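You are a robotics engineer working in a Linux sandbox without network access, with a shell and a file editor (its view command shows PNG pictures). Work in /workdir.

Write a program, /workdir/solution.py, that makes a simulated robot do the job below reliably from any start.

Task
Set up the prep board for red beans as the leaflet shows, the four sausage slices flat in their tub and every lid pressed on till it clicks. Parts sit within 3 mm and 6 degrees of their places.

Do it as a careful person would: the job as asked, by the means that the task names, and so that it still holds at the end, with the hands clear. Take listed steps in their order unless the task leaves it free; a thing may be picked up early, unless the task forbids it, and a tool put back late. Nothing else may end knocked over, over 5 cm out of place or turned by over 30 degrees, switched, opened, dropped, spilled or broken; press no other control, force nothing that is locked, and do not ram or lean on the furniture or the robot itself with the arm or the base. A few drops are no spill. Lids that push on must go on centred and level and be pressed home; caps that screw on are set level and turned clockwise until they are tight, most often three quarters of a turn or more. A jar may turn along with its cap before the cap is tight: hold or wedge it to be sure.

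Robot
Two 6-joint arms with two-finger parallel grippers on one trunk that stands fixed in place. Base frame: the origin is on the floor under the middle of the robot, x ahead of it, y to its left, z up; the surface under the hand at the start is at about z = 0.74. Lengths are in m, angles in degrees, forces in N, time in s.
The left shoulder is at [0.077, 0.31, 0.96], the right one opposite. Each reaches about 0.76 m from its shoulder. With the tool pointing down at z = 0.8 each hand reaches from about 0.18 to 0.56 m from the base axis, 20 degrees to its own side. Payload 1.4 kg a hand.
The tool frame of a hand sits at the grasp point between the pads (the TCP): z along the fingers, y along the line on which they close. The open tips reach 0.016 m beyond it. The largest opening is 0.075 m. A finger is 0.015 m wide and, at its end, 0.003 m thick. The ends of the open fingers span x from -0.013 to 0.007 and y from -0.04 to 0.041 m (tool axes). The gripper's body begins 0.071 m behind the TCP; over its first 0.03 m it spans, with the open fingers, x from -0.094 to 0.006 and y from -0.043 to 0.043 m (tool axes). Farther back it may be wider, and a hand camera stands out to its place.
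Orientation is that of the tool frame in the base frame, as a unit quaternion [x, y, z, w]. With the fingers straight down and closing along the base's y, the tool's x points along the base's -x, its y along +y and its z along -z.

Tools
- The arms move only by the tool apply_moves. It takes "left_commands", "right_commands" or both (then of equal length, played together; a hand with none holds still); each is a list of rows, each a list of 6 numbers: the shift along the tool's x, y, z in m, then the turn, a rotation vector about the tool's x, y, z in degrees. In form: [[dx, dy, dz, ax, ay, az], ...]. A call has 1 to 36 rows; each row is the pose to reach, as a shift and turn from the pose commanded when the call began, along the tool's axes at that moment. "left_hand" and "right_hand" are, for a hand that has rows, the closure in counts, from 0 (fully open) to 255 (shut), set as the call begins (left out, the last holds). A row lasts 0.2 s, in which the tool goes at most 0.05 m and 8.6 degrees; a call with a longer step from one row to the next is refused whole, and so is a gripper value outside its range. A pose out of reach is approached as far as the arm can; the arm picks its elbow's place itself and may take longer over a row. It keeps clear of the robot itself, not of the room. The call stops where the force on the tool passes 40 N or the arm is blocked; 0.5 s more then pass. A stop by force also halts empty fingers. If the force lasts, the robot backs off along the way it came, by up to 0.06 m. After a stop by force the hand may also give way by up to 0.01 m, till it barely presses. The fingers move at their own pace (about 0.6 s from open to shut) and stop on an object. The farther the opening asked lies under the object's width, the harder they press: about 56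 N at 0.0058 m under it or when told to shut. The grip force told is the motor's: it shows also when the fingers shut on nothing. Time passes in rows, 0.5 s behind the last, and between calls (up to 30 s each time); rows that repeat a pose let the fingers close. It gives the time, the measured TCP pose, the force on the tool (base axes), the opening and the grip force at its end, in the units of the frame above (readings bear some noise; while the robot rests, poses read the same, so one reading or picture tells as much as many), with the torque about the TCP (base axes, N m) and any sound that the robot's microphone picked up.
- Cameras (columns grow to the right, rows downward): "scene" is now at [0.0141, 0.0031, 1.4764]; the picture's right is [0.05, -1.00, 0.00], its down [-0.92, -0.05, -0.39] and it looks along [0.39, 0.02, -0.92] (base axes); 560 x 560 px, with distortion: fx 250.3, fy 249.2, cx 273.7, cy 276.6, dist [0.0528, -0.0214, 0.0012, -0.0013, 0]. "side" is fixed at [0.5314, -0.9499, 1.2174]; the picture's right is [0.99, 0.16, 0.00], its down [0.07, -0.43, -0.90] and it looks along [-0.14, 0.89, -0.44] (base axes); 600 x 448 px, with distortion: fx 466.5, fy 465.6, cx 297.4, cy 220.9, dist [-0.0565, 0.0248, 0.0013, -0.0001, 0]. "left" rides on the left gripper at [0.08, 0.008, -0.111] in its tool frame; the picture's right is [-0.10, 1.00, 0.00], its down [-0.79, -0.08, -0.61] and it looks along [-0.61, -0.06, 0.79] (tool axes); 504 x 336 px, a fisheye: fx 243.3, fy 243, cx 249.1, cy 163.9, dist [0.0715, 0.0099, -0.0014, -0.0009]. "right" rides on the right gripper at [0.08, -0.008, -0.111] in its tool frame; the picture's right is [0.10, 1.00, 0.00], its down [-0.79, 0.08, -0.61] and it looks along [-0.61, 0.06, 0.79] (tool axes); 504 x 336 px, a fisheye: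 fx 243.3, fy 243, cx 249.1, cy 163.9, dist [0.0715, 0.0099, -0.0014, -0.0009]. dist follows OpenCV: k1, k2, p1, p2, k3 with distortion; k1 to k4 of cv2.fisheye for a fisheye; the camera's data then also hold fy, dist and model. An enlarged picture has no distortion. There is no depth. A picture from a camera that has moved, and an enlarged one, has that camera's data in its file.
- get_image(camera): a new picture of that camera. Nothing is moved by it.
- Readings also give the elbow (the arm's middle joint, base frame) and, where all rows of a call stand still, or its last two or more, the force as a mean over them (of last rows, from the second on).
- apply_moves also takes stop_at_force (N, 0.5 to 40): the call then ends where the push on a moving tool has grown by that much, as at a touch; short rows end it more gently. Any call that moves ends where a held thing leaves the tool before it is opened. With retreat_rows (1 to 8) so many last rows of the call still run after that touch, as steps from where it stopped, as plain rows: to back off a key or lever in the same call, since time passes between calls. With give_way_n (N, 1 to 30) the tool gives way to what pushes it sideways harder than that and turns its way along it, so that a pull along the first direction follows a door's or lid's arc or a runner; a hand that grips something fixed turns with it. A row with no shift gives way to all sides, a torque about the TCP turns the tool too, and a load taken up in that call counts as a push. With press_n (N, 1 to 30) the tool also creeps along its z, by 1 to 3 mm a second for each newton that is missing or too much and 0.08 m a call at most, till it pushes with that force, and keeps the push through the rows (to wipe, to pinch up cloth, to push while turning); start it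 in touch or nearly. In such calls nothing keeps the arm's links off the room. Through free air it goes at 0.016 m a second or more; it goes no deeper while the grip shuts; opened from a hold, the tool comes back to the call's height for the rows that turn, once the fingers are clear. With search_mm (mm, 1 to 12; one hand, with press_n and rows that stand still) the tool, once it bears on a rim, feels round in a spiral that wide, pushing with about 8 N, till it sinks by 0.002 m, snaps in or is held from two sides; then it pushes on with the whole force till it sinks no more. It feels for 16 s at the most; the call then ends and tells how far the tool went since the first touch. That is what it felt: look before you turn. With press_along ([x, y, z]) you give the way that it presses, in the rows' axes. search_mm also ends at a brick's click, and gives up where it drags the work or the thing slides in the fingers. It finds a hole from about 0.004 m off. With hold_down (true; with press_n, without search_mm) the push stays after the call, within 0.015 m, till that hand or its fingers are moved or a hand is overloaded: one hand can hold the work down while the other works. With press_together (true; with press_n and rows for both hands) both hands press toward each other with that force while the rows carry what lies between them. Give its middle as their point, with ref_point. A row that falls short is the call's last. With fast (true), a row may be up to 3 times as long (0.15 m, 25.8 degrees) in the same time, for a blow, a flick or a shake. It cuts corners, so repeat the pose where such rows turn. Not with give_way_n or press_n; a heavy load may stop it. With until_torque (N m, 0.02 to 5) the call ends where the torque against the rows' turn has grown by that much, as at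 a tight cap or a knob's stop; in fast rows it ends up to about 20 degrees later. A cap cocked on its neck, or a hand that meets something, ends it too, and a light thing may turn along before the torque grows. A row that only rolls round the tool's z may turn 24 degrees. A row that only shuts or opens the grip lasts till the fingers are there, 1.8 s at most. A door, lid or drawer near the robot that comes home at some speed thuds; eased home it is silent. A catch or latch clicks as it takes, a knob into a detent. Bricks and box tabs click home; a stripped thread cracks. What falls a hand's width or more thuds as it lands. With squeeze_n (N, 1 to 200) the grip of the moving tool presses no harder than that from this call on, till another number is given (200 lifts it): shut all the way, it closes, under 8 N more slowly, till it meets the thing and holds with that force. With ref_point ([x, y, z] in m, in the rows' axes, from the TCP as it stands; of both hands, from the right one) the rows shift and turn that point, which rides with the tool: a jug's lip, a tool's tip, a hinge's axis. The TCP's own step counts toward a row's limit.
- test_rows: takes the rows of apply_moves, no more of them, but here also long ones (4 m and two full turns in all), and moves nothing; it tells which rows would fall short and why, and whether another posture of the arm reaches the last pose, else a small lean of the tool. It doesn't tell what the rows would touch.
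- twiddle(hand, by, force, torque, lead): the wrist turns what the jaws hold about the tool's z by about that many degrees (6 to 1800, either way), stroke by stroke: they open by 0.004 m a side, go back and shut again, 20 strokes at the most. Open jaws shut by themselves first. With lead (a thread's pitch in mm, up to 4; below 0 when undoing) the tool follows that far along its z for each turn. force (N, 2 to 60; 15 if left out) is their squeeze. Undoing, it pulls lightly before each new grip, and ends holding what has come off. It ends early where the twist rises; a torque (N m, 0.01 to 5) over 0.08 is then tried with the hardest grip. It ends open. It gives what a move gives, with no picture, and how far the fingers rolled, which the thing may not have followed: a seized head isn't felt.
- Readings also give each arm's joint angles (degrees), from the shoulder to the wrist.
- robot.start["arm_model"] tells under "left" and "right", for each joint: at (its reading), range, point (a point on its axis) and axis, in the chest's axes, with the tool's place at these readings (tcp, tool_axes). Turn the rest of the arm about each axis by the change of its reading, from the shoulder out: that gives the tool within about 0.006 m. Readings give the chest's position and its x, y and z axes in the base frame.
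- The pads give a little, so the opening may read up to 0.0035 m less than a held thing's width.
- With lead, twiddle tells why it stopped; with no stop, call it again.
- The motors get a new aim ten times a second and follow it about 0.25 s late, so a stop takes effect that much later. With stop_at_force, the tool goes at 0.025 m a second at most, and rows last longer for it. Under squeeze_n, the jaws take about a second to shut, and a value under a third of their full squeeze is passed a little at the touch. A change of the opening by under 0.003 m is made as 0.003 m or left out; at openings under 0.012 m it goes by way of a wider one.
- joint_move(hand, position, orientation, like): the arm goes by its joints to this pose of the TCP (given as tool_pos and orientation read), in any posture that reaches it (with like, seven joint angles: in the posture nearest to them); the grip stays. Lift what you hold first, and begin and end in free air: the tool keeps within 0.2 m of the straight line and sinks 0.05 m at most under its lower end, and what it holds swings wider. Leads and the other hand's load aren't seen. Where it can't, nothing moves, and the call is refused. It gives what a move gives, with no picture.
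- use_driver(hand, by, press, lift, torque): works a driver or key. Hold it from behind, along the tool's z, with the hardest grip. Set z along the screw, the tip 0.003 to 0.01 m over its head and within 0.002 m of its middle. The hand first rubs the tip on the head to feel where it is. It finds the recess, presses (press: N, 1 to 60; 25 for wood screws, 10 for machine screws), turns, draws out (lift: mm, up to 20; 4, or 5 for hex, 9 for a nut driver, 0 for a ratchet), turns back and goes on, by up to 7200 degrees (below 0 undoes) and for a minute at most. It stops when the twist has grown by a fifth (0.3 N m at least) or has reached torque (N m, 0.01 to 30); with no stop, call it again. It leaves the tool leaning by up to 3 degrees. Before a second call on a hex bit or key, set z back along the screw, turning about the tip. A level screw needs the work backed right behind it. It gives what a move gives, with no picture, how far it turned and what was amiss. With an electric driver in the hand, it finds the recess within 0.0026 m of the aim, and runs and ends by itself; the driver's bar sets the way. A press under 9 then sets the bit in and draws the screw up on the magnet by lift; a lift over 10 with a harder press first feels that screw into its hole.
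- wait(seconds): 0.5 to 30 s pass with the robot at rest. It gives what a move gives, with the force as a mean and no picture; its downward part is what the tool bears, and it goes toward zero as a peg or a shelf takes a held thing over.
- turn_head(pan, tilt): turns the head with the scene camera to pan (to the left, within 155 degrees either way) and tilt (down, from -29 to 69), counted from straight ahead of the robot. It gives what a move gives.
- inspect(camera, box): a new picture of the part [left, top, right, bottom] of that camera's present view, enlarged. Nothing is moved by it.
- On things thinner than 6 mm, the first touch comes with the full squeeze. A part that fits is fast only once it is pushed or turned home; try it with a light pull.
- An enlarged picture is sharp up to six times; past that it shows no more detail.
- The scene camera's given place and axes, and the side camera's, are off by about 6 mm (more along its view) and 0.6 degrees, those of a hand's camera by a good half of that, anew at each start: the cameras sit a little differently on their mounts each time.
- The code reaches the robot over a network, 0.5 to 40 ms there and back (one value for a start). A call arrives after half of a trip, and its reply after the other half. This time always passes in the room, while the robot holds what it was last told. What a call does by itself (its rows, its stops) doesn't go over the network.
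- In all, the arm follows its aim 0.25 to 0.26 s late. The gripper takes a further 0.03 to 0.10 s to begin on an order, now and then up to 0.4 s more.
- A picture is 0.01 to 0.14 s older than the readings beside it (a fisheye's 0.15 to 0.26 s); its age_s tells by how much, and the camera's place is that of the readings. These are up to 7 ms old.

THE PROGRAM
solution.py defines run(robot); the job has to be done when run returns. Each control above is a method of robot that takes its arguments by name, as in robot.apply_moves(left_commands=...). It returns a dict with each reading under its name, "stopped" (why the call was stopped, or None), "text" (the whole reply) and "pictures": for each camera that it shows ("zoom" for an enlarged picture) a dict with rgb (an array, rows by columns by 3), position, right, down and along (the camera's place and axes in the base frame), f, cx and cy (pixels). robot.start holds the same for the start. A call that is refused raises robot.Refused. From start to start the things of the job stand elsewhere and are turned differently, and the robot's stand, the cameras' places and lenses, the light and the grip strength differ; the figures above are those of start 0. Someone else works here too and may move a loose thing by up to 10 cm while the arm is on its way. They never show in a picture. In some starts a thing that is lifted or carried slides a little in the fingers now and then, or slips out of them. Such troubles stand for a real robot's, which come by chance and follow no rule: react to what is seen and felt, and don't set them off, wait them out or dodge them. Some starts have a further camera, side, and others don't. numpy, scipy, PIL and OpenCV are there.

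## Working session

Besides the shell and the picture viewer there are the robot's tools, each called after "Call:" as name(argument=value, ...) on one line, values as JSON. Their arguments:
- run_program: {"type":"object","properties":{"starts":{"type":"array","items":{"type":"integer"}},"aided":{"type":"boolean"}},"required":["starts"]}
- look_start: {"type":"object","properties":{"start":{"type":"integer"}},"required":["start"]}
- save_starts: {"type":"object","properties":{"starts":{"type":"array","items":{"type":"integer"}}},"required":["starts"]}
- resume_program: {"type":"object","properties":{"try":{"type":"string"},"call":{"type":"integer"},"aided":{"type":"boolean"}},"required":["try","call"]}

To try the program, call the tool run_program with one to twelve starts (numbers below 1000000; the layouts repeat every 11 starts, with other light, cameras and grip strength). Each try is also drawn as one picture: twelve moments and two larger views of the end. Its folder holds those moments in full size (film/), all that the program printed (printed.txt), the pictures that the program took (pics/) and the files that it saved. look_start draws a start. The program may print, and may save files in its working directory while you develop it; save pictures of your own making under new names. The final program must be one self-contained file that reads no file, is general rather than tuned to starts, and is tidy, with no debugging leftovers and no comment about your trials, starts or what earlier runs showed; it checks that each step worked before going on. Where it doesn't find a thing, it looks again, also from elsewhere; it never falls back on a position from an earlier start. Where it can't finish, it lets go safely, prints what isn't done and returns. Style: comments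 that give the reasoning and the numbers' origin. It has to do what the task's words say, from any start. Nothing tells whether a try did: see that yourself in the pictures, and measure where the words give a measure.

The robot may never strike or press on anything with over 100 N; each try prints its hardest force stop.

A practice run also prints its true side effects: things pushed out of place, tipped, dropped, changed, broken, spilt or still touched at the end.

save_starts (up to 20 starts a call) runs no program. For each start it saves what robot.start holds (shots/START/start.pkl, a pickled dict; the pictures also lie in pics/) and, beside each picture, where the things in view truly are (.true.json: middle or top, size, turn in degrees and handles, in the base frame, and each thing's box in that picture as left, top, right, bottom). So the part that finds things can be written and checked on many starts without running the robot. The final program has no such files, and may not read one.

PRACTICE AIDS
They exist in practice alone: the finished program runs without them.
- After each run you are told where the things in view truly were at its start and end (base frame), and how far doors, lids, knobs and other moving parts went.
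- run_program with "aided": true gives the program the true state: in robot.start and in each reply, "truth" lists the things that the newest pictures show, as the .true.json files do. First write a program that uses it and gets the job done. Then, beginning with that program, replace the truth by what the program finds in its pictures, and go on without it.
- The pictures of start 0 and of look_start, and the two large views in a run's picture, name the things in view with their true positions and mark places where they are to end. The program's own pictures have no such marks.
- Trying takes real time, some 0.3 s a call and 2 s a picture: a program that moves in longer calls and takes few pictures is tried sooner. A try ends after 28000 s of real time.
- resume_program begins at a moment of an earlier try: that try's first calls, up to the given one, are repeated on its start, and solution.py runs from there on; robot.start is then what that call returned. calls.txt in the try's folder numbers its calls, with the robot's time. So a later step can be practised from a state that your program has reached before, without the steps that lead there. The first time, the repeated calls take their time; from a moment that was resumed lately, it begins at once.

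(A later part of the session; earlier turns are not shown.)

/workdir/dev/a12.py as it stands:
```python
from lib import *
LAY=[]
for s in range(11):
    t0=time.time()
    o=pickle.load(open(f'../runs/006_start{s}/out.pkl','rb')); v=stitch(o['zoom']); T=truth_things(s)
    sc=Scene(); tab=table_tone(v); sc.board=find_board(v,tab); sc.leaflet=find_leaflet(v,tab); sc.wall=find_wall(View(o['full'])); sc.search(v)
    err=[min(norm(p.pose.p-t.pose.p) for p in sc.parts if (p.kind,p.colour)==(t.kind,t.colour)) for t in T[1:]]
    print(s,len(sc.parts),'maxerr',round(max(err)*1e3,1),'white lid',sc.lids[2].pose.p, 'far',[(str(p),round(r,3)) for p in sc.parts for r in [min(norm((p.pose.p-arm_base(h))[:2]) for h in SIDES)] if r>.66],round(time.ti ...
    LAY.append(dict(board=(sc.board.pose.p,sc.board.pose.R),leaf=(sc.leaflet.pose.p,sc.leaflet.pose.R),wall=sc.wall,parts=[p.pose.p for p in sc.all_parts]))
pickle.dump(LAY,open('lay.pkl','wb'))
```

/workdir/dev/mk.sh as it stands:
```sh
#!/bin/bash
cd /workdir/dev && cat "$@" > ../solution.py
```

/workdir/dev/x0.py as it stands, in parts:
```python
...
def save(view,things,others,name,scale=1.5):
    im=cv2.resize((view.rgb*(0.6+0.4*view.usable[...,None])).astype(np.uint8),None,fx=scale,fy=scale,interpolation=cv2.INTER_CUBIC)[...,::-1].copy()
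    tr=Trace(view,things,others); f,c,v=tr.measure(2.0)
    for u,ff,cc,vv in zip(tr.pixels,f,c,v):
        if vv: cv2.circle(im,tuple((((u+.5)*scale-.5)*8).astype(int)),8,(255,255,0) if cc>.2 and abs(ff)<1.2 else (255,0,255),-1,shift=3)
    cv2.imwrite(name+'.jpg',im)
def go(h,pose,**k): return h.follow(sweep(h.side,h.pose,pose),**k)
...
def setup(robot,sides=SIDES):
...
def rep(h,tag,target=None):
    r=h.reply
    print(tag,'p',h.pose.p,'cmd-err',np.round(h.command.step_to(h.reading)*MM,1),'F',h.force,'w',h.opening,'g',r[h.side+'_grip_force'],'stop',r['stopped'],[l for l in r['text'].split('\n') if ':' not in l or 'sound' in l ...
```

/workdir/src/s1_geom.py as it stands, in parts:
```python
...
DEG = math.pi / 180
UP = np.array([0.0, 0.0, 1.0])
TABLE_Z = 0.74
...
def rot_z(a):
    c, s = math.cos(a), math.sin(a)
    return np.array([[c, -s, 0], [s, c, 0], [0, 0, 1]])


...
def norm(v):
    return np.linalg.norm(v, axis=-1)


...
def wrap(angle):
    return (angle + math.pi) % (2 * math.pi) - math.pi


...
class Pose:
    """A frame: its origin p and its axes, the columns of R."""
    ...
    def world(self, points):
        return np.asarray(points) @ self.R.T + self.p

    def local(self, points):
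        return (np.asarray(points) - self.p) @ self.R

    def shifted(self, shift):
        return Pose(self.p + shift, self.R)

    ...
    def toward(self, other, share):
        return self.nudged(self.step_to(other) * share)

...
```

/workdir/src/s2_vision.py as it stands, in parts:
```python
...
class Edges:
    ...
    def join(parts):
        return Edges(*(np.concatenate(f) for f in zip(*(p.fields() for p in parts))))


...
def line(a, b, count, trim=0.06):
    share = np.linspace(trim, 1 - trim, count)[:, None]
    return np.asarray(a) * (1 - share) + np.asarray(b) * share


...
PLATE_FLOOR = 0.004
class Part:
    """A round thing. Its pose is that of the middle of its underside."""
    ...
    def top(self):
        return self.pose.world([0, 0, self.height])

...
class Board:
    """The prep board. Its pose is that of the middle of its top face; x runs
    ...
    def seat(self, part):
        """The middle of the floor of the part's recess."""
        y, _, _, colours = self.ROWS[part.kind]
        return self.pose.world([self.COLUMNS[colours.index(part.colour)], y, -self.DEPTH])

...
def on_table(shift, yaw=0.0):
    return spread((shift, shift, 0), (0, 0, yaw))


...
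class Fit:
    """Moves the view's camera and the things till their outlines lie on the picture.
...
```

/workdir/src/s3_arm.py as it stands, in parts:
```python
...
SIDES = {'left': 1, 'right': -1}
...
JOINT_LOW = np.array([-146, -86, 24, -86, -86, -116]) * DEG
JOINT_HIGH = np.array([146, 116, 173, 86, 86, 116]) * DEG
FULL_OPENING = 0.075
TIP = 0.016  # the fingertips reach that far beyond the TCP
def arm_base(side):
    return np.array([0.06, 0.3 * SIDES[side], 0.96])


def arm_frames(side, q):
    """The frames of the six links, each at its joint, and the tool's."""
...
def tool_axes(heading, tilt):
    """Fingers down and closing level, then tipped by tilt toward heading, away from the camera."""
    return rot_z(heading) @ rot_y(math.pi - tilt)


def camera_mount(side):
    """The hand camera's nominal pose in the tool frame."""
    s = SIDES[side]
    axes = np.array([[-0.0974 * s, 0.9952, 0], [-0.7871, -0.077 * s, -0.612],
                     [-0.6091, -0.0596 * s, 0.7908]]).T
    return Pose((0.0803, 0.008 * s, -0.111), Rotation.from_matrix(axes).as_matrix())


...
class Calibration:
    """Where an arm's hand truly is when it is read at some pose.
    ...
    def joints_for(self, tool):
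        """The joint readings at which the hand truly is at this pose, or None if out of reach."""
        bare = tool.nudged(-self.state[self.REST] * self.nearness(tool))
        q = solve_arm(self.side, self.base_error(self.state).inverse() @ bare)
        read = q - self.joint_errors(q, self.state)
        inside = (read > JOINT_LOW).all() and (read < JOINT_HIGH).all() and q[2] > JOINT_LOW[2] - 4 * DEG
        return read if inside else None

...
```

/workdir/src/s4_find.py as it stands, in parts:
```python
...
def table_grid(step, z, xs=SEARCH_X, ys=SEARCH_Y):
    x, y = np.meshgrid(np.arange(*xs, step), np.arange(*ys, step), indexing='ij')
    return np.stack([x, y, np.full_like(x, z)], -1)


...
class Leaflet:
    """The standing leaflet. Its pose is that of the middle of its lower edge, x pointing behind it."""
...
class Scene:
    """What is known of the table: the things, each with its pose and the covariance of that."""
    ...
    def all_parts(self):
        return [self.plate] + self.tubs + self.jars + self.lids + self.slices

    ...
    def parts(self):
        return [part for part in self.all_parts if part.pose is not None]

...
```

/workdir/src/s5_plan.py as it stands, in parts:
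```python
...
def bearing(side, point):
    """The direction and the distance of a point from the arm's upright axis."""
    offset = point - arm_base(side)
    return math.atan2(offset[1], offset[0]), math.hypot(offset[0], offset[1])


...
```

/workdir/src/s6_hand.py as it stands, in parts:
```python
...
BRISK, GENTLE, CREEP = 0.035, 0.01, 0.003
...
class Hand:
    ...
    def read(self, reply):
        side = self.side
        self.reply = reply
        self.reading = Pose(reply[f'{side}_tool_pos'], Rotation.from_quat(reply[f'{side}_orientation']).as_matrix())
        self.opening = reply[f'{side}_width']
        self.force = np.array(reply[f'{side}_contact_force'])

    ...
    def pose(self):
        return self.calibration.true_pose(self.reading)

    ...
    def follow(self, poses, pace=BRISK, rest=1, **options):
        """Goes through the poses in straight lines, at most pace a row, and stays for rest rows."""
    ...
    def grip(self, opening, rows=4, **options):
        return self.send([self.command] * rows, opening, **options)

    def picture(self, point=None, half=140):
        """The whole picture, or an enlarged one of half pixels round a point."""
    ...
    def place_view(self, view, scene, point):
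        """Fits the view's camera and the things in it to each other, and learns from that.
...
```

View /workdir/pics/a.png

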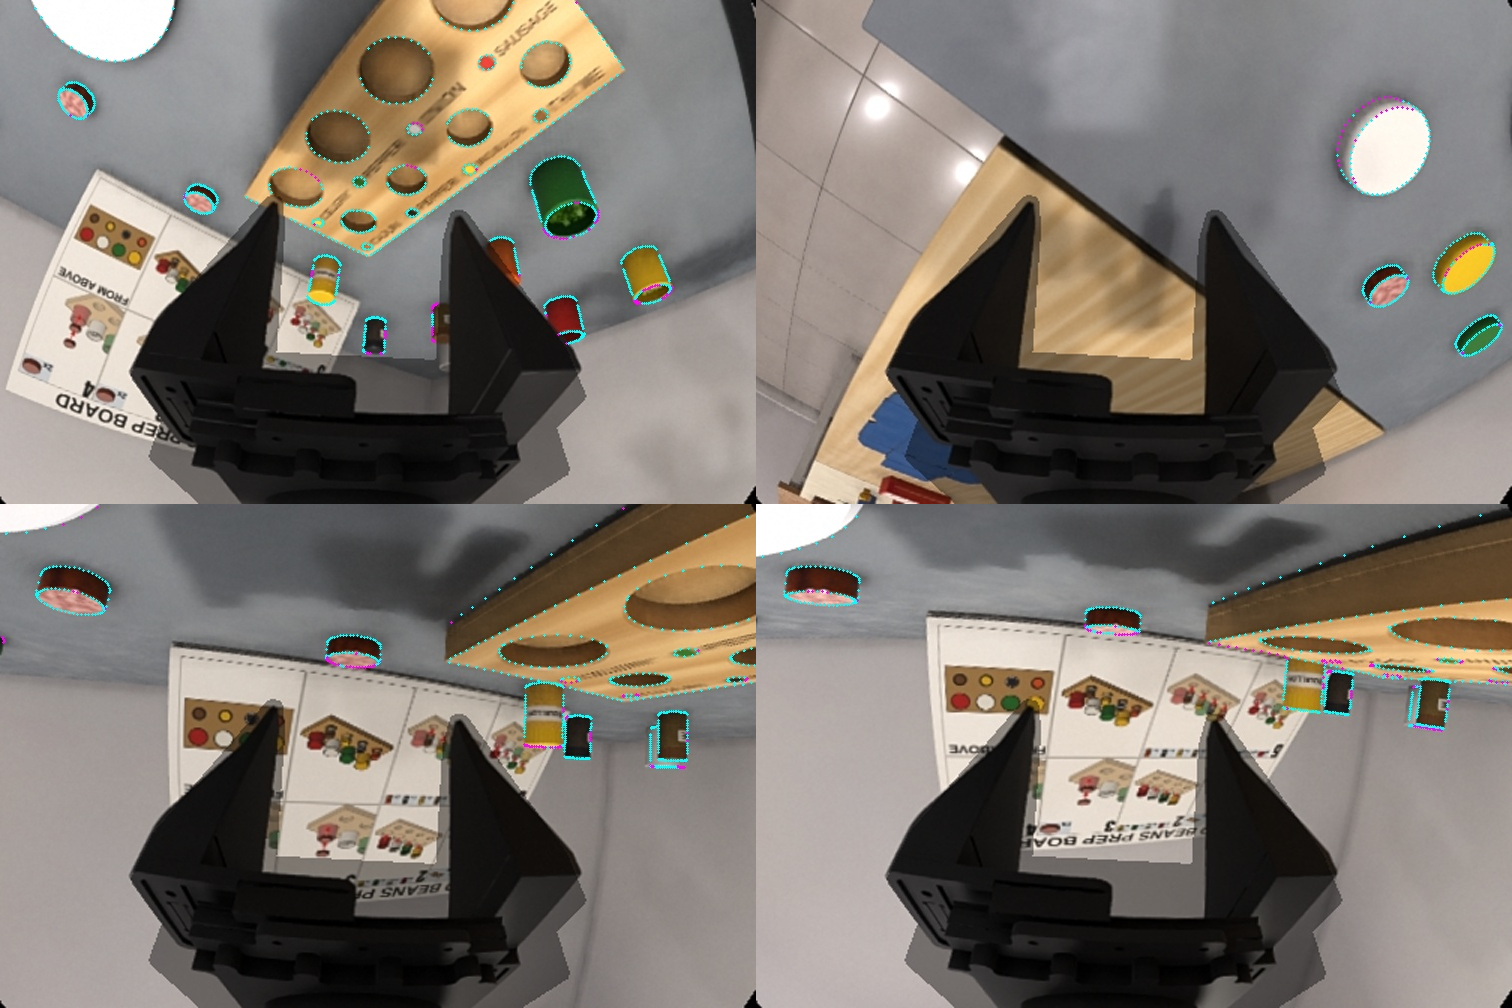

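```bash
cd /workdir/dev; cat > x2.py <<'E'
def touch(h,pose,depth=.008,force=3):
    f0=h.force.copy()
    for k in range(int(depth/.001)):
        h.follow([pose.shifted(-UP*.001*k)],rest=1)
        if (h.force-f0)[2]>force: break
    return pose.shifted(-UP*.001*k)
def eye(h,sc,part,name):
    az,r=bearing(h.side,part.pose.p); R=tool_axes(az,(10 if r<.5 else 30)*DEG)
    go(h,Pose(part.top+UP*.06,R),rest=2); p0=part.pose.p.copy()
    v=h.picture(part.middle,150); T=table_tone
    part.doubt=on_table(.003); f=h.place_view(v,sc,part.middle)
    if f is None or f.support[part]<.5:
        c=[Part(part.kind,part.colour,Pose(p0+rot_z(az)[:,0]*d)) for d in np.arange(-.04,.011,.005)]
        best=max(c,key=lambda q:Fit(v,{q:on_table(.005)},[]).support[q]); part.pose=best.pose
    save(v,[part],sc.things,name); print(name,'moved',np.round((part.pose.p-p0)@rot_z(az)*1e3,1))
    return az
def run(robot):
    H,sc=setup(robot,['right']); h=H['right']
    lid=sc.lids[2]; sl=min(sc.slices,key=lambda s:norm(s.pose.p-(.516,-.517,.74))); 
    for name,part in (('lid',sc.lids[0]),('slice',sl)):
        for roll,tilt,force in ((90,60,2.5),(90,60,6),(0,48,2.5)):
            az=eye(h,sc,part,f'{name}{roll}_{force}a'); out=rot_z(az)[:,0]
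            R=tool_axes(az,tilt*DEG)@rot_z(-roll*DEG)
            tip=np.array([.007 if roll==0 else 0,0,.016]); at=part.top-out*part.radius*.2
            P=Pose(at-R@tip,R)
            a,b=h.pose,P.shifted(UP*.05)
            h.follow([a.toward(b,s) for s in np.linspace(.2,1,5)],opening=0); h.follow([P.shifted(UP*.008)],pace=GENTLE,rest=2)
            P=touch(h,P.shifted(UP*.007),.014,force); rep(h,'touch'); print('   tip above top',round((h.pose.world(tip)[2]-part.top[2])*1e3,1))
            h.follow([P.shifted(-out*.012)],pace=CREEP); rep(h,'pulled')
            h.follow([P.shifted(-out*.012+UP*.05)],pace=GENTLE); h.grip(.075)
            az,r=bearing(h.side,part.pose.p); a,b=h.pose,Pose(part.top+UP*.06,tool_axes(az,30*DEG)); h.follow([a.toward(b,s) for s in np.linspace(.2,1,5)])
        eye(h,sc,part,f'{name}end')
E
./mk.sh ../src/s*.py x0.py x2.py
```

```text
(no output)
```

Call:
run_program(starts=[2])

```text
start 2: the program ran to its end; ended at 197 s after 153 calls; force stops 0; side effects: none; picture: runs/008_start2/film.png
truly, at the start (base frame, m): prep board middle [0.431, -0.012, 0.751], turned -176.0 degrees; celery tub middle [0.343, 0.364, 0.77], turned 56.0 degrees; pepper tub middle [0.366, 0.14, 0.77], turned -16.0 degrees; onion tub middle [0.707, 0.389, 0.77], turned -75.0 degrees; sausage tub middle [0.49, 0.407, 0.77], turned -149.0 degrees; cajun seasoning jar middle [0.476, 0.198, 0.768], turned -157.0 degrees; black pepper jar middle [0.76, 0.238, 0.768], turned -154.0 degrees; bouillon jar middle [0.668, 0.069, 0.768], turned -45.0 degrees; thyme jar middle [0.639, 0.278, 0.768], turned -116.0 degrees; thick sausage slice middle [0.516, -0.517, 0.746], turned 40.0 degrees; thick sausage slice middle [0.664, -0.119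, 0.746], turned 72.0 degrees; thick sausage slice middle [0.617, -0.29, 0.746], turned 154.0 degrees; thick sausage slice middle [0.304, -0.309, 0.746], turned 83.0 degrees; tub lid middle [0.563, -0.445, 0.747], turned 89.0 degrees; tub lid middle [0.735, -0.446, 0.747], turned -49.0 degrees; tub lid middle [0.393, -0.471, 0.747], turned 68.0 degrees
truly, at the end (base frame, m): prep board middle [0.431, -0.012, 0.751], turned -176.0 degrees; celery tub middle [0.343, 0.364, 0.77], turned 56.0 degrees; pepper tub middle [0.366, 0.14, 0.77], turned -16.0 degrees; onion tub middle [0.707, 0.389, 0.77], turned -75.0 degrees; sausage tub middle [0.49, 0.407, 0.77], turned -149.0 degrees; cajun seasoning jar middle [0.476, 0.198, 0.768], turned -157.0 degrees; black pepper jar middle [0.76, 0.238, 0.768], turned -154.0 degrees; bouillon jar middle [0.668, 0.069, 0.768], turned -45.0 degrees; thyme jar middle [0.639, 0.278, 0.768], turned -116.0 degrees; thick sausage slice middle [0.458, -0.586, 0.746], turned 41.0 degrees; thick sausage slice middle [0.664, -0.119, 0.746], turned 72.0 degrees; thick sausage slice middle [0.617, -0.29, 0.746], turned 154.0 degrees; thick sausage slice middle [0.304, -0.309, 0.746], turned 83.0 degrees; tub lid middle [0.548, -0.443, 0.747], turned 89.0 degrees; tub lid middle [0.735, -0.446, 0.747], turned -49.0 degrees; tub lid middle [0.382, -0.468, 0.747], turned 69.0 degrees
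found 17 wall 0.5800000000000002
True [ 6.5  2.  -1.6 -0.4 -0.1  0.1]
look cal_right0 (np.float64(0.9), 937) [ 6.2  2.   0.5 -1.9 -2.1  1.2]
True [ 6.6  2.  -1.5 -0.4 -0.2  0.1]
look cal_right1 (np.float64(0.9), 1046) [-0.1  2.4  1.3  0.1  0.1  0.3]
True [ 6.6  1.9 -1.5 -0.4 -0.2  0.1]
look cal_right2 (np.float64(0.92), 984) [-0.3 -0.9  0.1  0.2  0.3 -0. ]
lid90_2.5a moved [ 0.3 -0.4  0. ]
touch p [ 0.558  -0.4374  0.7615] cmd-err [ 2.5 -0.9  5.5 -0.3 -1.1 -0.3] F [-0.3  0.5  1.7] w 0.0 g 45.9 stop None []
   tip above top -0.2
pulled p [ 0.548  -0.434   0.7618] cmd-err [ 4.  -0.8  5.8 -0.6 -1.5 -0. ] F [ 0.5 -0.3 -0.5] w 0.0 g 45.8 stop None []
lid90_6a moved [-5.9 -1.3  0. ]
touch p [ 0.5525 -0.4365  0.7611] cmd-err [ 3.  -0.3  5.1 -0.1 -1.3 -0.2] F [-0.6  0.3  2.1] w 0.0 g 46.3 stop None []
   tip above top -0.6
pulled p [ 0.5414 -0.4329  0.7613] cmd-err [ 3.5 -0.   5.3 -0.5 -1.6  0. ] F [-0.1 -0.8 -0.1] w 0.0 g 45.8 stop None []
lid0_2.5a moved [-7.2 -1.5 -0. ]
touch p [ 0.5527 -0.4364  0.7685] cmd-err [ 4.1  0.9  4.5 -0.5 -1.1  0.3] F [-0.4  0.3  2.5] w 0.0 g 46.1 stop None []
   tip above top -1.3
pulled p [ 0.5452 -0.4342  0.7687] cmd-err [ 8.1 -0.2  4.8 -0.7 -2.1  0.3] F [1.5 0.1 2.3] w 0.0 g 46.0 stop None []
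lidend moved [-0.   0.2  0. ]
slice90_2.5a moved [-40.   0.   0.]
touch p [ 0.4794 -0.4902  0.7516] cmd-err [-0.2  2.  -2.5  0.2  0.3 -0.2] F [0.  0.6 1.7] w 0.0 g 46.6 stop None []
   tip above top -8.5
pulled p [ 0.4691 -0.4865  0.7522] cmd-err [ 0.4  0.6 -1.8  0.1  0.2 -0. ] F [ 0.2 -0.4 -0.8] w 0.0 g 46.0 stop None []
slice90_6a moved [-40.   0.   0.]
touch p [ 0.444  -0.4737  0.7534] cmd-err [ 0.8  1.8 -0.7  0.3 -0.  -0.3] F [-1.  -0.3  2.6] w 0.0 g 45.9 stop None []
   tip above top -6.6
pulled p [ 0.4337 -0.4687  0.7544] cmd-err [ 1.5  1.8  0.4  0.1 -0.4  0.2] F [-0.1 -0.9  2.1] w 0.0 g 46.1 stop None []
slice0_2.5a moved [-8.6  0.5  0. ]
touch p [ 0.4417 -0.4711  0.7601] cmd-err [ 0.   3.1 -1.8  0.2  0.2  0.1] F [-0.5 -0.4  0.6] w 0.0 g 46.3 stop None []
   tip above top -7.9
pulled p [ 0.4322 -0.4671  0.7593] cmd-err [ 1.4  2.1 -2.6  0.1  0.1  0.2] F [ 1.4 -0.4 -0.3] w 0.0 g 45.8 stop None []
sliceend moved [-45.1  -5.8  -0. ]
```

```bash
cd /workdir
cat >> src/s5_plan.py <<'E'
def finger_points():
    """Points on the edges of a finger whose inner face lies at y = 0."""
    front = [(0.007, z) for z in (0.016, 0.01, 0.003, -0.004, -0.011, -0.018, -0.025, -0.034, -0.045, -0.057, -0.07)]
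    back = [(0.001, 0.016), (-0.0045, 0.016), (-0.01, 0.01), (-0.015, 0.004), (-0.023, -0.003), (-0.032, -0.01),
            (-0.041, -0.017), (-0.05, -0.024), (-0.065, -0.029), (-0.08, -0.034), (-0.097, -0.04)]
    middle = [(-0.005, 0.0), (-0.01, -0.012), (-0.015, -0.028), (-0.03, -0.04), (-0.055, -0.05)]
    x, z = np.array(front + back + middle).T
    thickness = np.interp(-z, (-0.016, 0.0105, 0.024, 0.043), (0.0027, 0.0072, 0.013, 0.021))
    return np.r_[np.c_[x, 0 * x, z], np.c_[x, thickness, z]]


def body_balls(side):
    """Balls (x, y, z, radius) in the tool frame that cover the gripper's body, the
    wrist's motor, and the camera with its stalk. The camera's size was felt on the table."""
    mount = camera_mount(side)
    balls = [(x, y, -0.086, 0.018) for x in np.linspace(-0.082, -0.008, 4) for y in np.linspace(-0.042, 0.042, 4)]
    balls += [(-0.044, 0, -0.125, 0.045), (-0.11, 0, -0.17, 0.045)]
    balls += [(*mount.world([x, y, z]), 0.0) for x in (-0.014, 0, 0.014) for y in (-0.01, 0.01) for z in (0, -0.012, -0.024)]
    balls += [(*point, 0.006) for point in line(mount.world([0, 0.003, -0.024]), (-0.02, 0, -0.17), 6, 0.1)]
    return np.array(balls)


FINGER_POINTS = finger_points()
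BODY_BALLS = {side: body_balls(side) for side in SIDES}
LINK_RADIUS = 0.045


def box_distance(points, low, high):
    beyond = np.maximum(low - points, points - high)
    return norm(np.maximum(beyond, 0)) + np.minimum(beyond.max(-1), 0)


class Room:
    """The obstacles as they stand at one moment, without some of the parts."""

    def __init__(self, scene, without=()):
        self.scene = scene
        self.parts = [part for part in scene.parts if part not in without and part is not scene.plate]
        self.middles = np.array([part.middle for part in self.parts]).reshape(-1, 3)
        self.axes = np.array([part.pose.R[:, 2] for part in self.parts]).reshape(-1, 3)
        self.sizes = np.array([(part.radius, part.height / 2) for part in self.parts]).reshape(-1, 2)

    def to_parts(self, points):
        offsets = points[:, None] - self.middles
        along = np.einsum('npk,pk->np', offsets, self.axes)
        out = np.sqrt(np.maximum(np.einsum('npk,npk->np', offsets, offsets) - along ** 2, 0)) - self.sizes[:, 0]
        up = np.abs(along) - self.sizes[:, 1]
        return np.where((out > 0) & (up > 0), np.hypot(out, up), np.maximum(out, up))

    def to_things(self, points):
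        """Each point's distance from the nearest obstacle, the table and the plate aside."""
        scene = self.scene
        gaps = [self.to_parts(points).min(1, initial=1.0),
                box_distance(scene.board.pose.local(points), np.r_[-Board.HALF, -0.1], np.r_[Board.HALF, 0]),
                # The wall and the leaflet are known from the head only, so they get a wider berth.
                scene.wall - 0.012 - points[:, 1],
                # The platform that the arms stand on.
                box_distance(points, np.array([-1, -0.46, 0]), np.array([0.175, 0.46, 0.895]))]
        if scene.leaflet:
            gaps.append(box_distance(scene.leaflet.sheet.local(points), np.array([0, -Leaflet.HALF_WIDTH, -0.05]),
                                     np.array([0.1, Leaflet.HALF_WIDTH, Leaflet.LENGTH])) - 0.005)
        return np.min(gaps, 0)

    def above_ground(self, points):
        """Each point's height over the table, or over the plate, which is a shallow dish."""
        height, plate = points[:, 2] - TABLE_Z, self.scene.plate
        if plate.pose is None:
            return height
        out = norm((points - plate.pose.p)[:, :2]) - plate.radius
        return height - np.interp(out, (-0.022, -0.002, 0.003, 0.006), (PLATE_FLOOR, plate.height, plate.height, 0))

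    def clearance(self, side, tool, q, opening, load=None):
        """The least room round the arm at this pose, the fingers' over the ground aside."""
        half = FINGER_POINTS + (0, opening / 2, 0)
        fingers = tool.world(np.r_[half, half * (1, -1, 1)] if load is None else np.r_[half, half * (1, -1, 1), load])
        frames = arm_frames(side, q)
        links = np.r_[line(frames[2].p, frames[3].p, 5, 0), [frames[4].p]]
        balls = np.r_[tool.world(BODY_BALLS[side][:, :3]), links]
        radii = np.r_[BODY_BALLS[side][:, 3], [LINK_RADIUS] * len(links)]
        gaps = self.to_things(np.r_[fingers, balls])
        if self.above_ground(fingers).min() < 0:
            return -1.0
        # Only the fingers are seen beside what they might touch, so all else needs 2 mm more.
        return min(gaps[:len(fingers)].min(), (gaps[len(fingers):] - radii).min() - 0.002,
                   (self.above_ground(balls) - radii).min() + 0.001)


# How far under a part's top the fingertips take it. A slice's lower half stays
# free to go into its tub, which is too narrow for the fingers.
GRASP_DEPTH = {'tub': 0.02, 'jar': 0.02, 'lid': 0.0115, 'slice': 0.0075}
TILTS = np.array([0, 10, -12, 18, 24, 29, 34, 38, 42, 46, 49, 52, 55, 58, 61, 64, 67]) * DEG
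HEADINGS = np.arange(-120, 121, 10) * DEG
# Whatever travels keeps over this height, which clears a lidded tub on the board by 2 cm.
CRUISE_Z = TABLE_Z + 0.092


class Hold:
    """A way to hold an upright part: the hand's tilt, and how far the tips pass the part's axis."""

    def __init__(self, part, tilt, bite):
        self.part, self.tilt, self.bite = part, tilt, bite
        # Falling short of the axis is a last resort, for things at the very end of the reach.
        self.cost = (tilt / (45 * DEG)) ** 2 + 150 * max(0.0, 0.003 * math.sin(tilt) - bite)

    def tool(self, foot, heading):
        """The tool's pose when the middle of the part's underside is at foot."""
        axes = tool_axes(heading, self.tilt)
        # The lowest point of the fingertips: their middle when upright, else a corner.
        tip = (0.0014 + 0.0056 * np.clip(self.tilt / (20 * DEG), -1, 1), 0, TIP)
        at = foot + rot_z(heading) @ (self.bite, 0, self.part.height - GRASP_DEPTH[self.part.kind])
        return Pose(at - axes @ tip, axes)


def holds(part):
    found = []
    for tilt in TILTS:
        bites = (0.003 * math.sin(tilt),) + (-0.002, -0.005) * (tilt > 40 * DEG)
        found += [Hold(part, tilt, bite) for bite in bites]
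    return found


def approach_opening(part):
    return min(FULL_OPENING, 2 * part.radius + 0.018)


def stance_cost(hand, tool, room, opening):
    """What speaks against working at this tool pose, coming from above; infinite if it can't be done."""
    q = hand.calibration.joints_for(tool)
    if q is None or hand.calibration.joints_for(tool.shifted(UP * 0.09)) is None:
        return math.inf
    gap = room.clearance(hand.side, tool, q, opening)
    if gap < 0.002:
        return math.inf
    # The fine corrections need some range left in each joint, above all in the elbow.
    spare = np.minimum(q - JOINT_LOW, JOINT_HIGH - q) / (np.array([8, 8, 25, 8, 12, 12]) * DEG)
    return 0.004 / gap + 0.8 * (np.maximum(1 - spare, 0) ** 2).sum() + 0.08 * (q[4] ** 2 + q[5] ** 2)


def best_stance(hand, hold, foot, room, opening):
    """The cost and the heading of the best stance with this hold of a part at foot."""
    azimuth, distance = bearing(hand.side, foot)
    # No heading reaches farther than this.
    if distance > 0.56 + 0.22 * abs(math.sin(hold.tilt)):
        return math.inf, 0.0
    return min((stance_cost(hand, hold.tool(foot, azimuth + turn), room, opening), azimuth + turn)
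               for turn in HEADINGS)


E
cd dev; cat > a15.py <<'E'
from lib import *
LAY=pickle.load(open('lay.pkl','rb'))
class H:
    def __init__(s,side): s.side=side; s.calibration=Calibration(side)
HS=[H(s) for s in SIDES]
def scene(L):
    sc=Scene(); sc.board=Board(Pose(*L['board'])); sc.leaflet=Leaflet(Pose(*L['leaf'])); sc.wall=L['wall']
    for p,x in zip(sc.all_parts,L['parts']): p.pose=Pose(x)
    return sc
def best(part,foot,room,op):
    o=[(c+ho.cost,h.side[0],round(ho.tilt/DEG),round(ho.bite*1e3),round(wrap(hd-bearing(h.side,foot)[0])/DEG)) for h in HS for ho in holds(part) for c,hd in [best_stance(h,ho,foot,room,op)]]
    return min(o)
if __name__=='__main__':
  for s,L in enumerate(LAY):
    t0=time.time(); sc=scene(L); out=[]
    for p in sc.all_parts[1:]:
        r=min(bearing(h,p.pose.p)[1] for h in SIDES)
        if r<.55: continue
        b=best(p,p.pose.p,Room(sc,[p]),approach_opening(p))
        if b[0]>2.5: out.append(f'{p} r={r:.3f} now={b[0]:.1f},{b[1:]} bare={best(p,p.pose.p,Room(sc,sc.parts),approach_opening(p))[0]:.1f}')
    print(s,round(time.time()-t0),*out,sep='\n   ')
E
python3 a12.py | cut -c1-60; python3 a15.py
```

```text
0 17 maxerr 13.5 white lid [ 0.4396 -0.3569  0.74  ] far [] 
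1 17 maxerr 9.4 white lid [ 0.7872 -0.3557  0.74  ] far [('b
2 17 maxerr 13.9 white lid [ 0.4043 -0.4689  0.74  ] far [('
3 17 maxerr 4.1 white lid [ 0.4425 -0.3898  0.74  ] far [('g
4 17 maxerr 9.8 white lid [ 0.7236 -0.4982  0.74  ] far [('r
5 17 maxerr 16.7 white lid [ 0.4274 -0.4693  0.74  ] far [('
6 17 maxerr 6.3 white lid [ 0.4801 -0.5222  0.74  ] far [('b
7 17 maxerr 16.4 white lid [ 0.3698 -0.4798  0.74  ] far [('
8 17 maxerr 20.6 white lid [ 0.5105 -0.3072  0.74  ] far [('
9 17 maxerr 10.2 white lid [ 0.6062 -0.6486  0.74  ] far [('
10 17 maxerr 12.0 white lid [ 0.3832 -0.3751  0.74  ] far [(Traceback (most recent call last):
  File "/workdir/dev/a15.py", line 19, in <module>
    b=best(p,p.pose.p,Room(sc,[p]),approach_opening(p))
  File "/workdir/dev/a15.py", line 11, in best
    o=[(c+ho.cost,h.side[0],round(ho.tilt/DEG),round(ho.bite*1e3),round(wrap(hd-bearing(h.side,foot)[0])/DEG)) for h in HS for ho in holds(part) for c,hd in [best_stance(h,ho,foot,room,op)]]
                                                                                                                                     ~~~~~^^^^^^
  File "/workdir/src/s5_plan.py", line 154, in holds
    bites = (0.003 * math.sin(tilt),) + (-0.002, -0.005) * (tilt > 40 * DEG)
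                                        ~~~~~~~~~~~~~~~~~^~~~~~~~~~~~~~~~~~~
TypeError: can't multiply sequence by non-int of type 'numpy.bool'
```

```bash
cd /workdir; python3 - <<'E'
s=open('src/s5_plan.py').read()
s=s.replace("""        bites = (0.003 * math.sin(tilt),) + (-0.002, -0.005) * (tilt > 40 * DEG)
""","""        bites = [0.003 * math.sin(tilt)] + ([-0.002, -0.005] if tilt > 40 * DEG else [])
""")
open('src/s5_plan.py','w').write(s)
E
cd dev; python3 a15.py
```

```text
0
   4
1
   2
   white lid r=0.729 now=inf,('l', -12, -1, 42) bare=inf
2
   2
   green lid r=0.702 now=2.7,('r', 55, 2, -10) bare=2.6
3
   2
4
   2
5
   2
6
   3
7
   2
8
   3
9
   3
   red lid r=0.743 now=inf,('l', -12, -1, 49) bare=inf
10
   3
```

```bash
cd /workdir; cat >> src/s5_plan.py <<'E'
def release_opening(part):
    return 2 * part.radius + 0.009


class Stance:
    """A hand with a hold and a heading for a part at some place, and what that costs."""

    def __init__(self, hand, hold, foot, room, opening):
        self.hand, self.hold, self.foot = hand, hold, foot
        cost, self.heading = best_stance(hand, hold, foot, room, opening)
        self.cost = cost + hold.cost

    def tool(self, foot):
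        return self.hold.tool(foot, self.heading)


def by_cost(stances):
    return sorted((stance for stance in stances if stance.cost < math.inf), key=lambda stance: stance.cost)


def stances(hands, part, foot, room, opening):
    return by_cost(Stance(hand, hold, foot, room, opening) for hand in hands for hold in holds(part))


def free_spots(room, part):
    """Places on the table with a finger's room all round the part."""
    spots = table_grid(0.02, TABLE_Z, (0.26, 0.62), (-0.5, 0.5)).reshape(-1, 3)
    gap = room.to_things(spots + 0.007 * UP)
    if room.scene.plate.pose is not None:
        gap = np.minimum(gap, norm(spots - room.scene.plate.pose.p) - room.scene.plate.radius)
    return spots[gap > part.radius + 0.022]


def plan_stopover(picks, onward, room, part):
    """Where to set the part down so that one of the onward stances can take it from there.

    Returns the cost of the whole way and the stances for picking and setting down."""
    def strain(options, spots):
        # How far a hand reaches with ease grows with its tilt.
        return np.min([np.abs(norm((spots - arm_base(s.hand.side))[:, :2]) - 0.42 - 0.22 * math.sin(s.hold.tilt))
                       + 0.03 * (s.cost - options[0].cost) for s in options], 0)

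    best = (math.inf, None, None)
    spots = free_spots(room, part)
    order = np.argsort(np.maximum(strain(picks, spots), strain(onward, spots)))
    tried = []
    for spot in spots[order]:
        if len(tried) >= (12 if best[1] else 60):
            break
        if any(norm(spot - other) < 0.03 for other in tried):
            continue
        tried.append(spot)
        rest = min(s.cost + Stance(s.hand, s.hold, spot, room, approach_opening(part)).cost for s in onward)
        for pick in picks if rest < best[0] else ():
            put = Stance(pick.hand, pick.hold, spot, room, approach_opening(part))
            if pick.cost + put.cost + rest < best[0]:
                best = (pick.cost + put.cost + rest, pick, put)
    return best


def shortlist(options):
    """For each hand its best stance and two with ever more tilt, which reach farther."""
    chosen = []
    for option in options:
        same = [other.hold.tilt for other in chosen if other.hand is option.hand]
        if len(same) < 3 and all(option.hold.tilt > tilt + 9 * DEG for tilt in same):
            chosen.append(option)
    return chosen


def plan_move(hands, scene, part, goal, host=None):
    """The next move of a part toward goal, which may be on or in the part host.

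    Returns the stances for picking it and for setting it down, at the goal or at
    a stopover, or None if there is no way."""
    room = Room(scene, [part])
    picks = stances(hands, part, part.pose.p, room, approach_opening(part))
    puts = stances(hands, part, goal, Room(scene, [part, host]), release_opening(part))
    if not picks or not puts:
        return None
    # A steep hand sees and presses better, so the last stance counts double.
    for put in puts:
        put.cost *= 2
    ways = [(pick.cost + put.cost, pick, put) for pick in picks for put in puts
            if pick.hand is put.hand and (pick.hold.tilt, pick.hold.bite) == (put.hold.tilt, put.hold.bite)]
    # Every further grasp is a risk of its own.
    detour = 1.0
    if not ways or min(way[0] for way in ways) > picks[0].cost + puts[0].cost + 2 * detour:
        cost, pick, put = plan_stopover(shortlist(picks), shortlist(puts), room, part)
        ways.append((cost + detour, pick, put))
    cost, pick, put = min(ways, key=lambda way: way[0])
    if cost < math.inf:
        return pick, put
    return plan_fetch(picks, room, part) if picks[0].hold.tilt > 20 * DEG else None


def plan_fetch(picks, room, part):
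    """A move that brings the part to where a steep hand can take it."""
    steep = copy.copy(picks[0])
    steep.hold = Hold(part, 10 * DEG, 0.0)
    _, pick, put = plan_stopover(shortlist(picks), [steep], room, part)
    return pick and (pick, put)


E
cd dev; cat > a16.py <<'E'
from a15 import *
def desc(st): return f"{st.hand.side[0]}{round(st.hold.tilt/DEG)}/{round(wrap(st.heading-bearing(st.hand.side,st.foot)[0])/DEG)}"
def sim(sc):
    out=[]
    def do(p,goal,host=None):
        t=str(p)[:1]+p.kind[0].upper()+':'
        for k in range(4):
            m=plan_move(HS,sc,p,goal,host)
            if not m: t+='FAIL'; p.pose=Pose(goal); break
            t+=desc(m[0])+'>'+desc(m[1]).split('/')[1]+' '; p.pose=Pose(m[1].foot)
            if m[1].foot is goal: break
        out.append(t)
    for p in sc.tubs: do(p,sc.board.seat(p))
    for p in sc.slices: do(p,sc.tubs[3].top-UP*.003,sc.tubs[3]); p.pose=Pose(sc.tubs[3].pose.p)
    for p,t in zip(sc.lids,sc.tubs): do(p,t.top-UP*.012,t)
    for p in sc.jars: do(p,sc.board.seat(p))
    return out
if __name__=='__main__':
  for s,L in enumerate(LAY):
    if s%2!=int(sys.argv[1]): continue
    t0=time.time(); o=sim(scene(L)); print(s,round(time.time()-t0),'|'.join(o),flush=True)
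E
(python3 a16.py 0 > o0.txt & python3 a16.py 1 > o1.txt; wait); sort -n o0.txt o1.txt
```

```text
0 27 yT:l18/-10>0 |gT:l42/-20>20 |wT:l38/0>-40 |rT:l38/0>-30 |sS:l29/10>-20 |sS:r42/20>20 |sS:r29/20>10 |sS:l29/0>-20 |yL:r24/0>0 l10/0>60 |gL:r24/0>10 l18/0>-50 |wL:r38/0>10 |rL:r29/0>20 |oJ:l10/20>10 |bJ:l10/-10>20 |yJ:l0/0>-60 |bJ:l34/10>0 
1 25 yT:l24/-10>0 |gT:l24/-10>-20 |wT:l38/10>-40 |rT:r38/0>0 |sS:l38/-20>-10 |sS:l42/10>-10 |sS:r42/0>20 |sS:l38/0>-10 |yL:r42/10>0 l24/-10>30 |gL:r38/-10>0 l24/0>0 |wL:FAIL|rL:r42/0>20 |oJ:l10/-10>10 |bJ:l10/-60>20 |yJ:l18/0>20 |bJ:r58/0>0 
2 29 yT:l34/40>0 |gT:r24/10>0 |wT:l46/10>10 |rT:l0/-10>60 |sS:r0/-100>-20 |sS:r24/0>0 |sS:r42/10>10 |sS:r0/30>-20 |yL:r29/-10>0 |gL:r55/0>0 |wL:r0/0>-30 |rL:r0/-40>-40 |oJ:l24/0>10 |bJ:l58/10>0 |yJ:l46/0>0 |bJ:l29/0>-10 
3 29 yT:l42/0>0 |gT:l0/-10>0 |wT:l34/0>10 |rT:l29/-10>0 |sS:r38/-10>-10 |sS:r38/-20>-10 |sS:r38/10>-10 |sS:r46/10>0 |yL:r34/0>-10 |gL:r52/0>-30 |wL:r24/0>-20 |rL:l29/10>10 |oJ:l0/0>0 |bJ:l46/-10>-40 |yJ:l24/-20>-10 |bJ:r29/-20>-10 
4 26 yT:l0/-10>0 |gT:l0/0>0 |wT:l29/-10>0 |rT:l49/0>0 |sS:r38/0>-10 |sS:l34/0>10 |sS:r38/0>-10 |sS:r38/10>-10 |yL:r0/50>-50 |gL:r34/0>-30 |wL:r52/0>-20 |rL:r38/0>-10 |oJ:l0/70>0 |bJ:l10/-30>-10 |yJ:l24/-60>-20 |bJ:l38/0>20 
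5 38 yT:l38/10>0 |gT:l0/-110>30 |wT:l10/20>20 |rT:l0/-10>100 |sS:r24/10>20 l18/-50>20 |sS:r24/0>10 l18/0>20 |sS:l38/0>20 |sS:r24/10>20 l18/-50>20 |yL:r42/10>0 |gL:r18/30>0 |wL:r29/0>0 |rL:r34/0>-10 l18/-50>30 |oJ:l10/20>0 |bJ:l18/-30>0 |yJ:l55/0>-20 |bJ:l29/-20>0 
6 24 yT:l29/20>0 |gT:l38/0>0 |wT:r34/0>40 |rT:r24/0>-50 |sS:r18/10>0 |sS:r18/-30>0 |sS:r18/40>0 |sS:r-12/-60>-110 |yL:r29/40>10 |gL:r29/0>40 |wL:r18/0>50 |rL:r34/20>50 |oJ:l42/0>0 |bJ:l49/0>-20 |yJ:r38/0>0 |bJ:r10/-10>-10 
7 30 yT:l38/0>0 |gT:l0/0>-100 |wT:r0/-110>-30 |rT:l29/10>10 |sS:r0/-50>-20 |sS:r0/0>-20 |sS:r0/-20>-20 |sS:r0/50>-20 |yL:r34/0>-10 |gL:r49/-10>0 |wL:r0/0>-30 |rL:r24/0>-10 |oJ:l18/0>20 |bJ:l24/10>-30 |yJ:l10/0>30 |bJ:l0/30>40 
8 35 yT:l61/0>0 l24/10>0 |gT:l34/-10>0 |wT:l0/-10>30 |rT:l0/-20>40 |sS:r0/-70>-40 |sS:r52/30>0 |sS:r0/40>-40 |sS:r0/30>-40 |yL:r46/0>-20 |gL:r34/10>-30 |wL:r10/0>-50 |rL:r46/0>0 |oJ:l42/0>10 |bJ:l0/0>10 |yJ:l0/-40>20 |bJ:l38/-10>-30 
9 31 yT:l34/-20>0 |gT:l10/20>-10 r24/40>40 |wT:r18/10>50 |rT:r34/0>40 |sS:r55/10>0 |sS:r0/-30>-110 |sS:r0/30>-110 |sS:r0/40>-110 |yL:r34/-20>30 |gL:r24/20>40 |wL:r42/0>40 |rL:FAIL|oJ:l18/-40>20 |bJ:l29/-10>10 |yJ:l38/20>0 |bJ:l0/0>-10 r10/10>-10 
10 30 yT:l46/-10>0 |gT:l18/0>-30 |wT:l34/-20>-30 |rT:l34/20>-20 |sS:r29/-60>20 |sS:r29/0>20 |sS:r29/-30>20 |sS:r29/-20>20 |yL:r38/-10>10 l0/-40>110 |gL:r29/0>0 l18/-30>-40 |wL:r38/-10>20 |rL:r46/0>40 |oJ:l58/0>0 |bJ:l10/10>20 |yJ:l24/0>20 |bJ:l24/0>20 
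```

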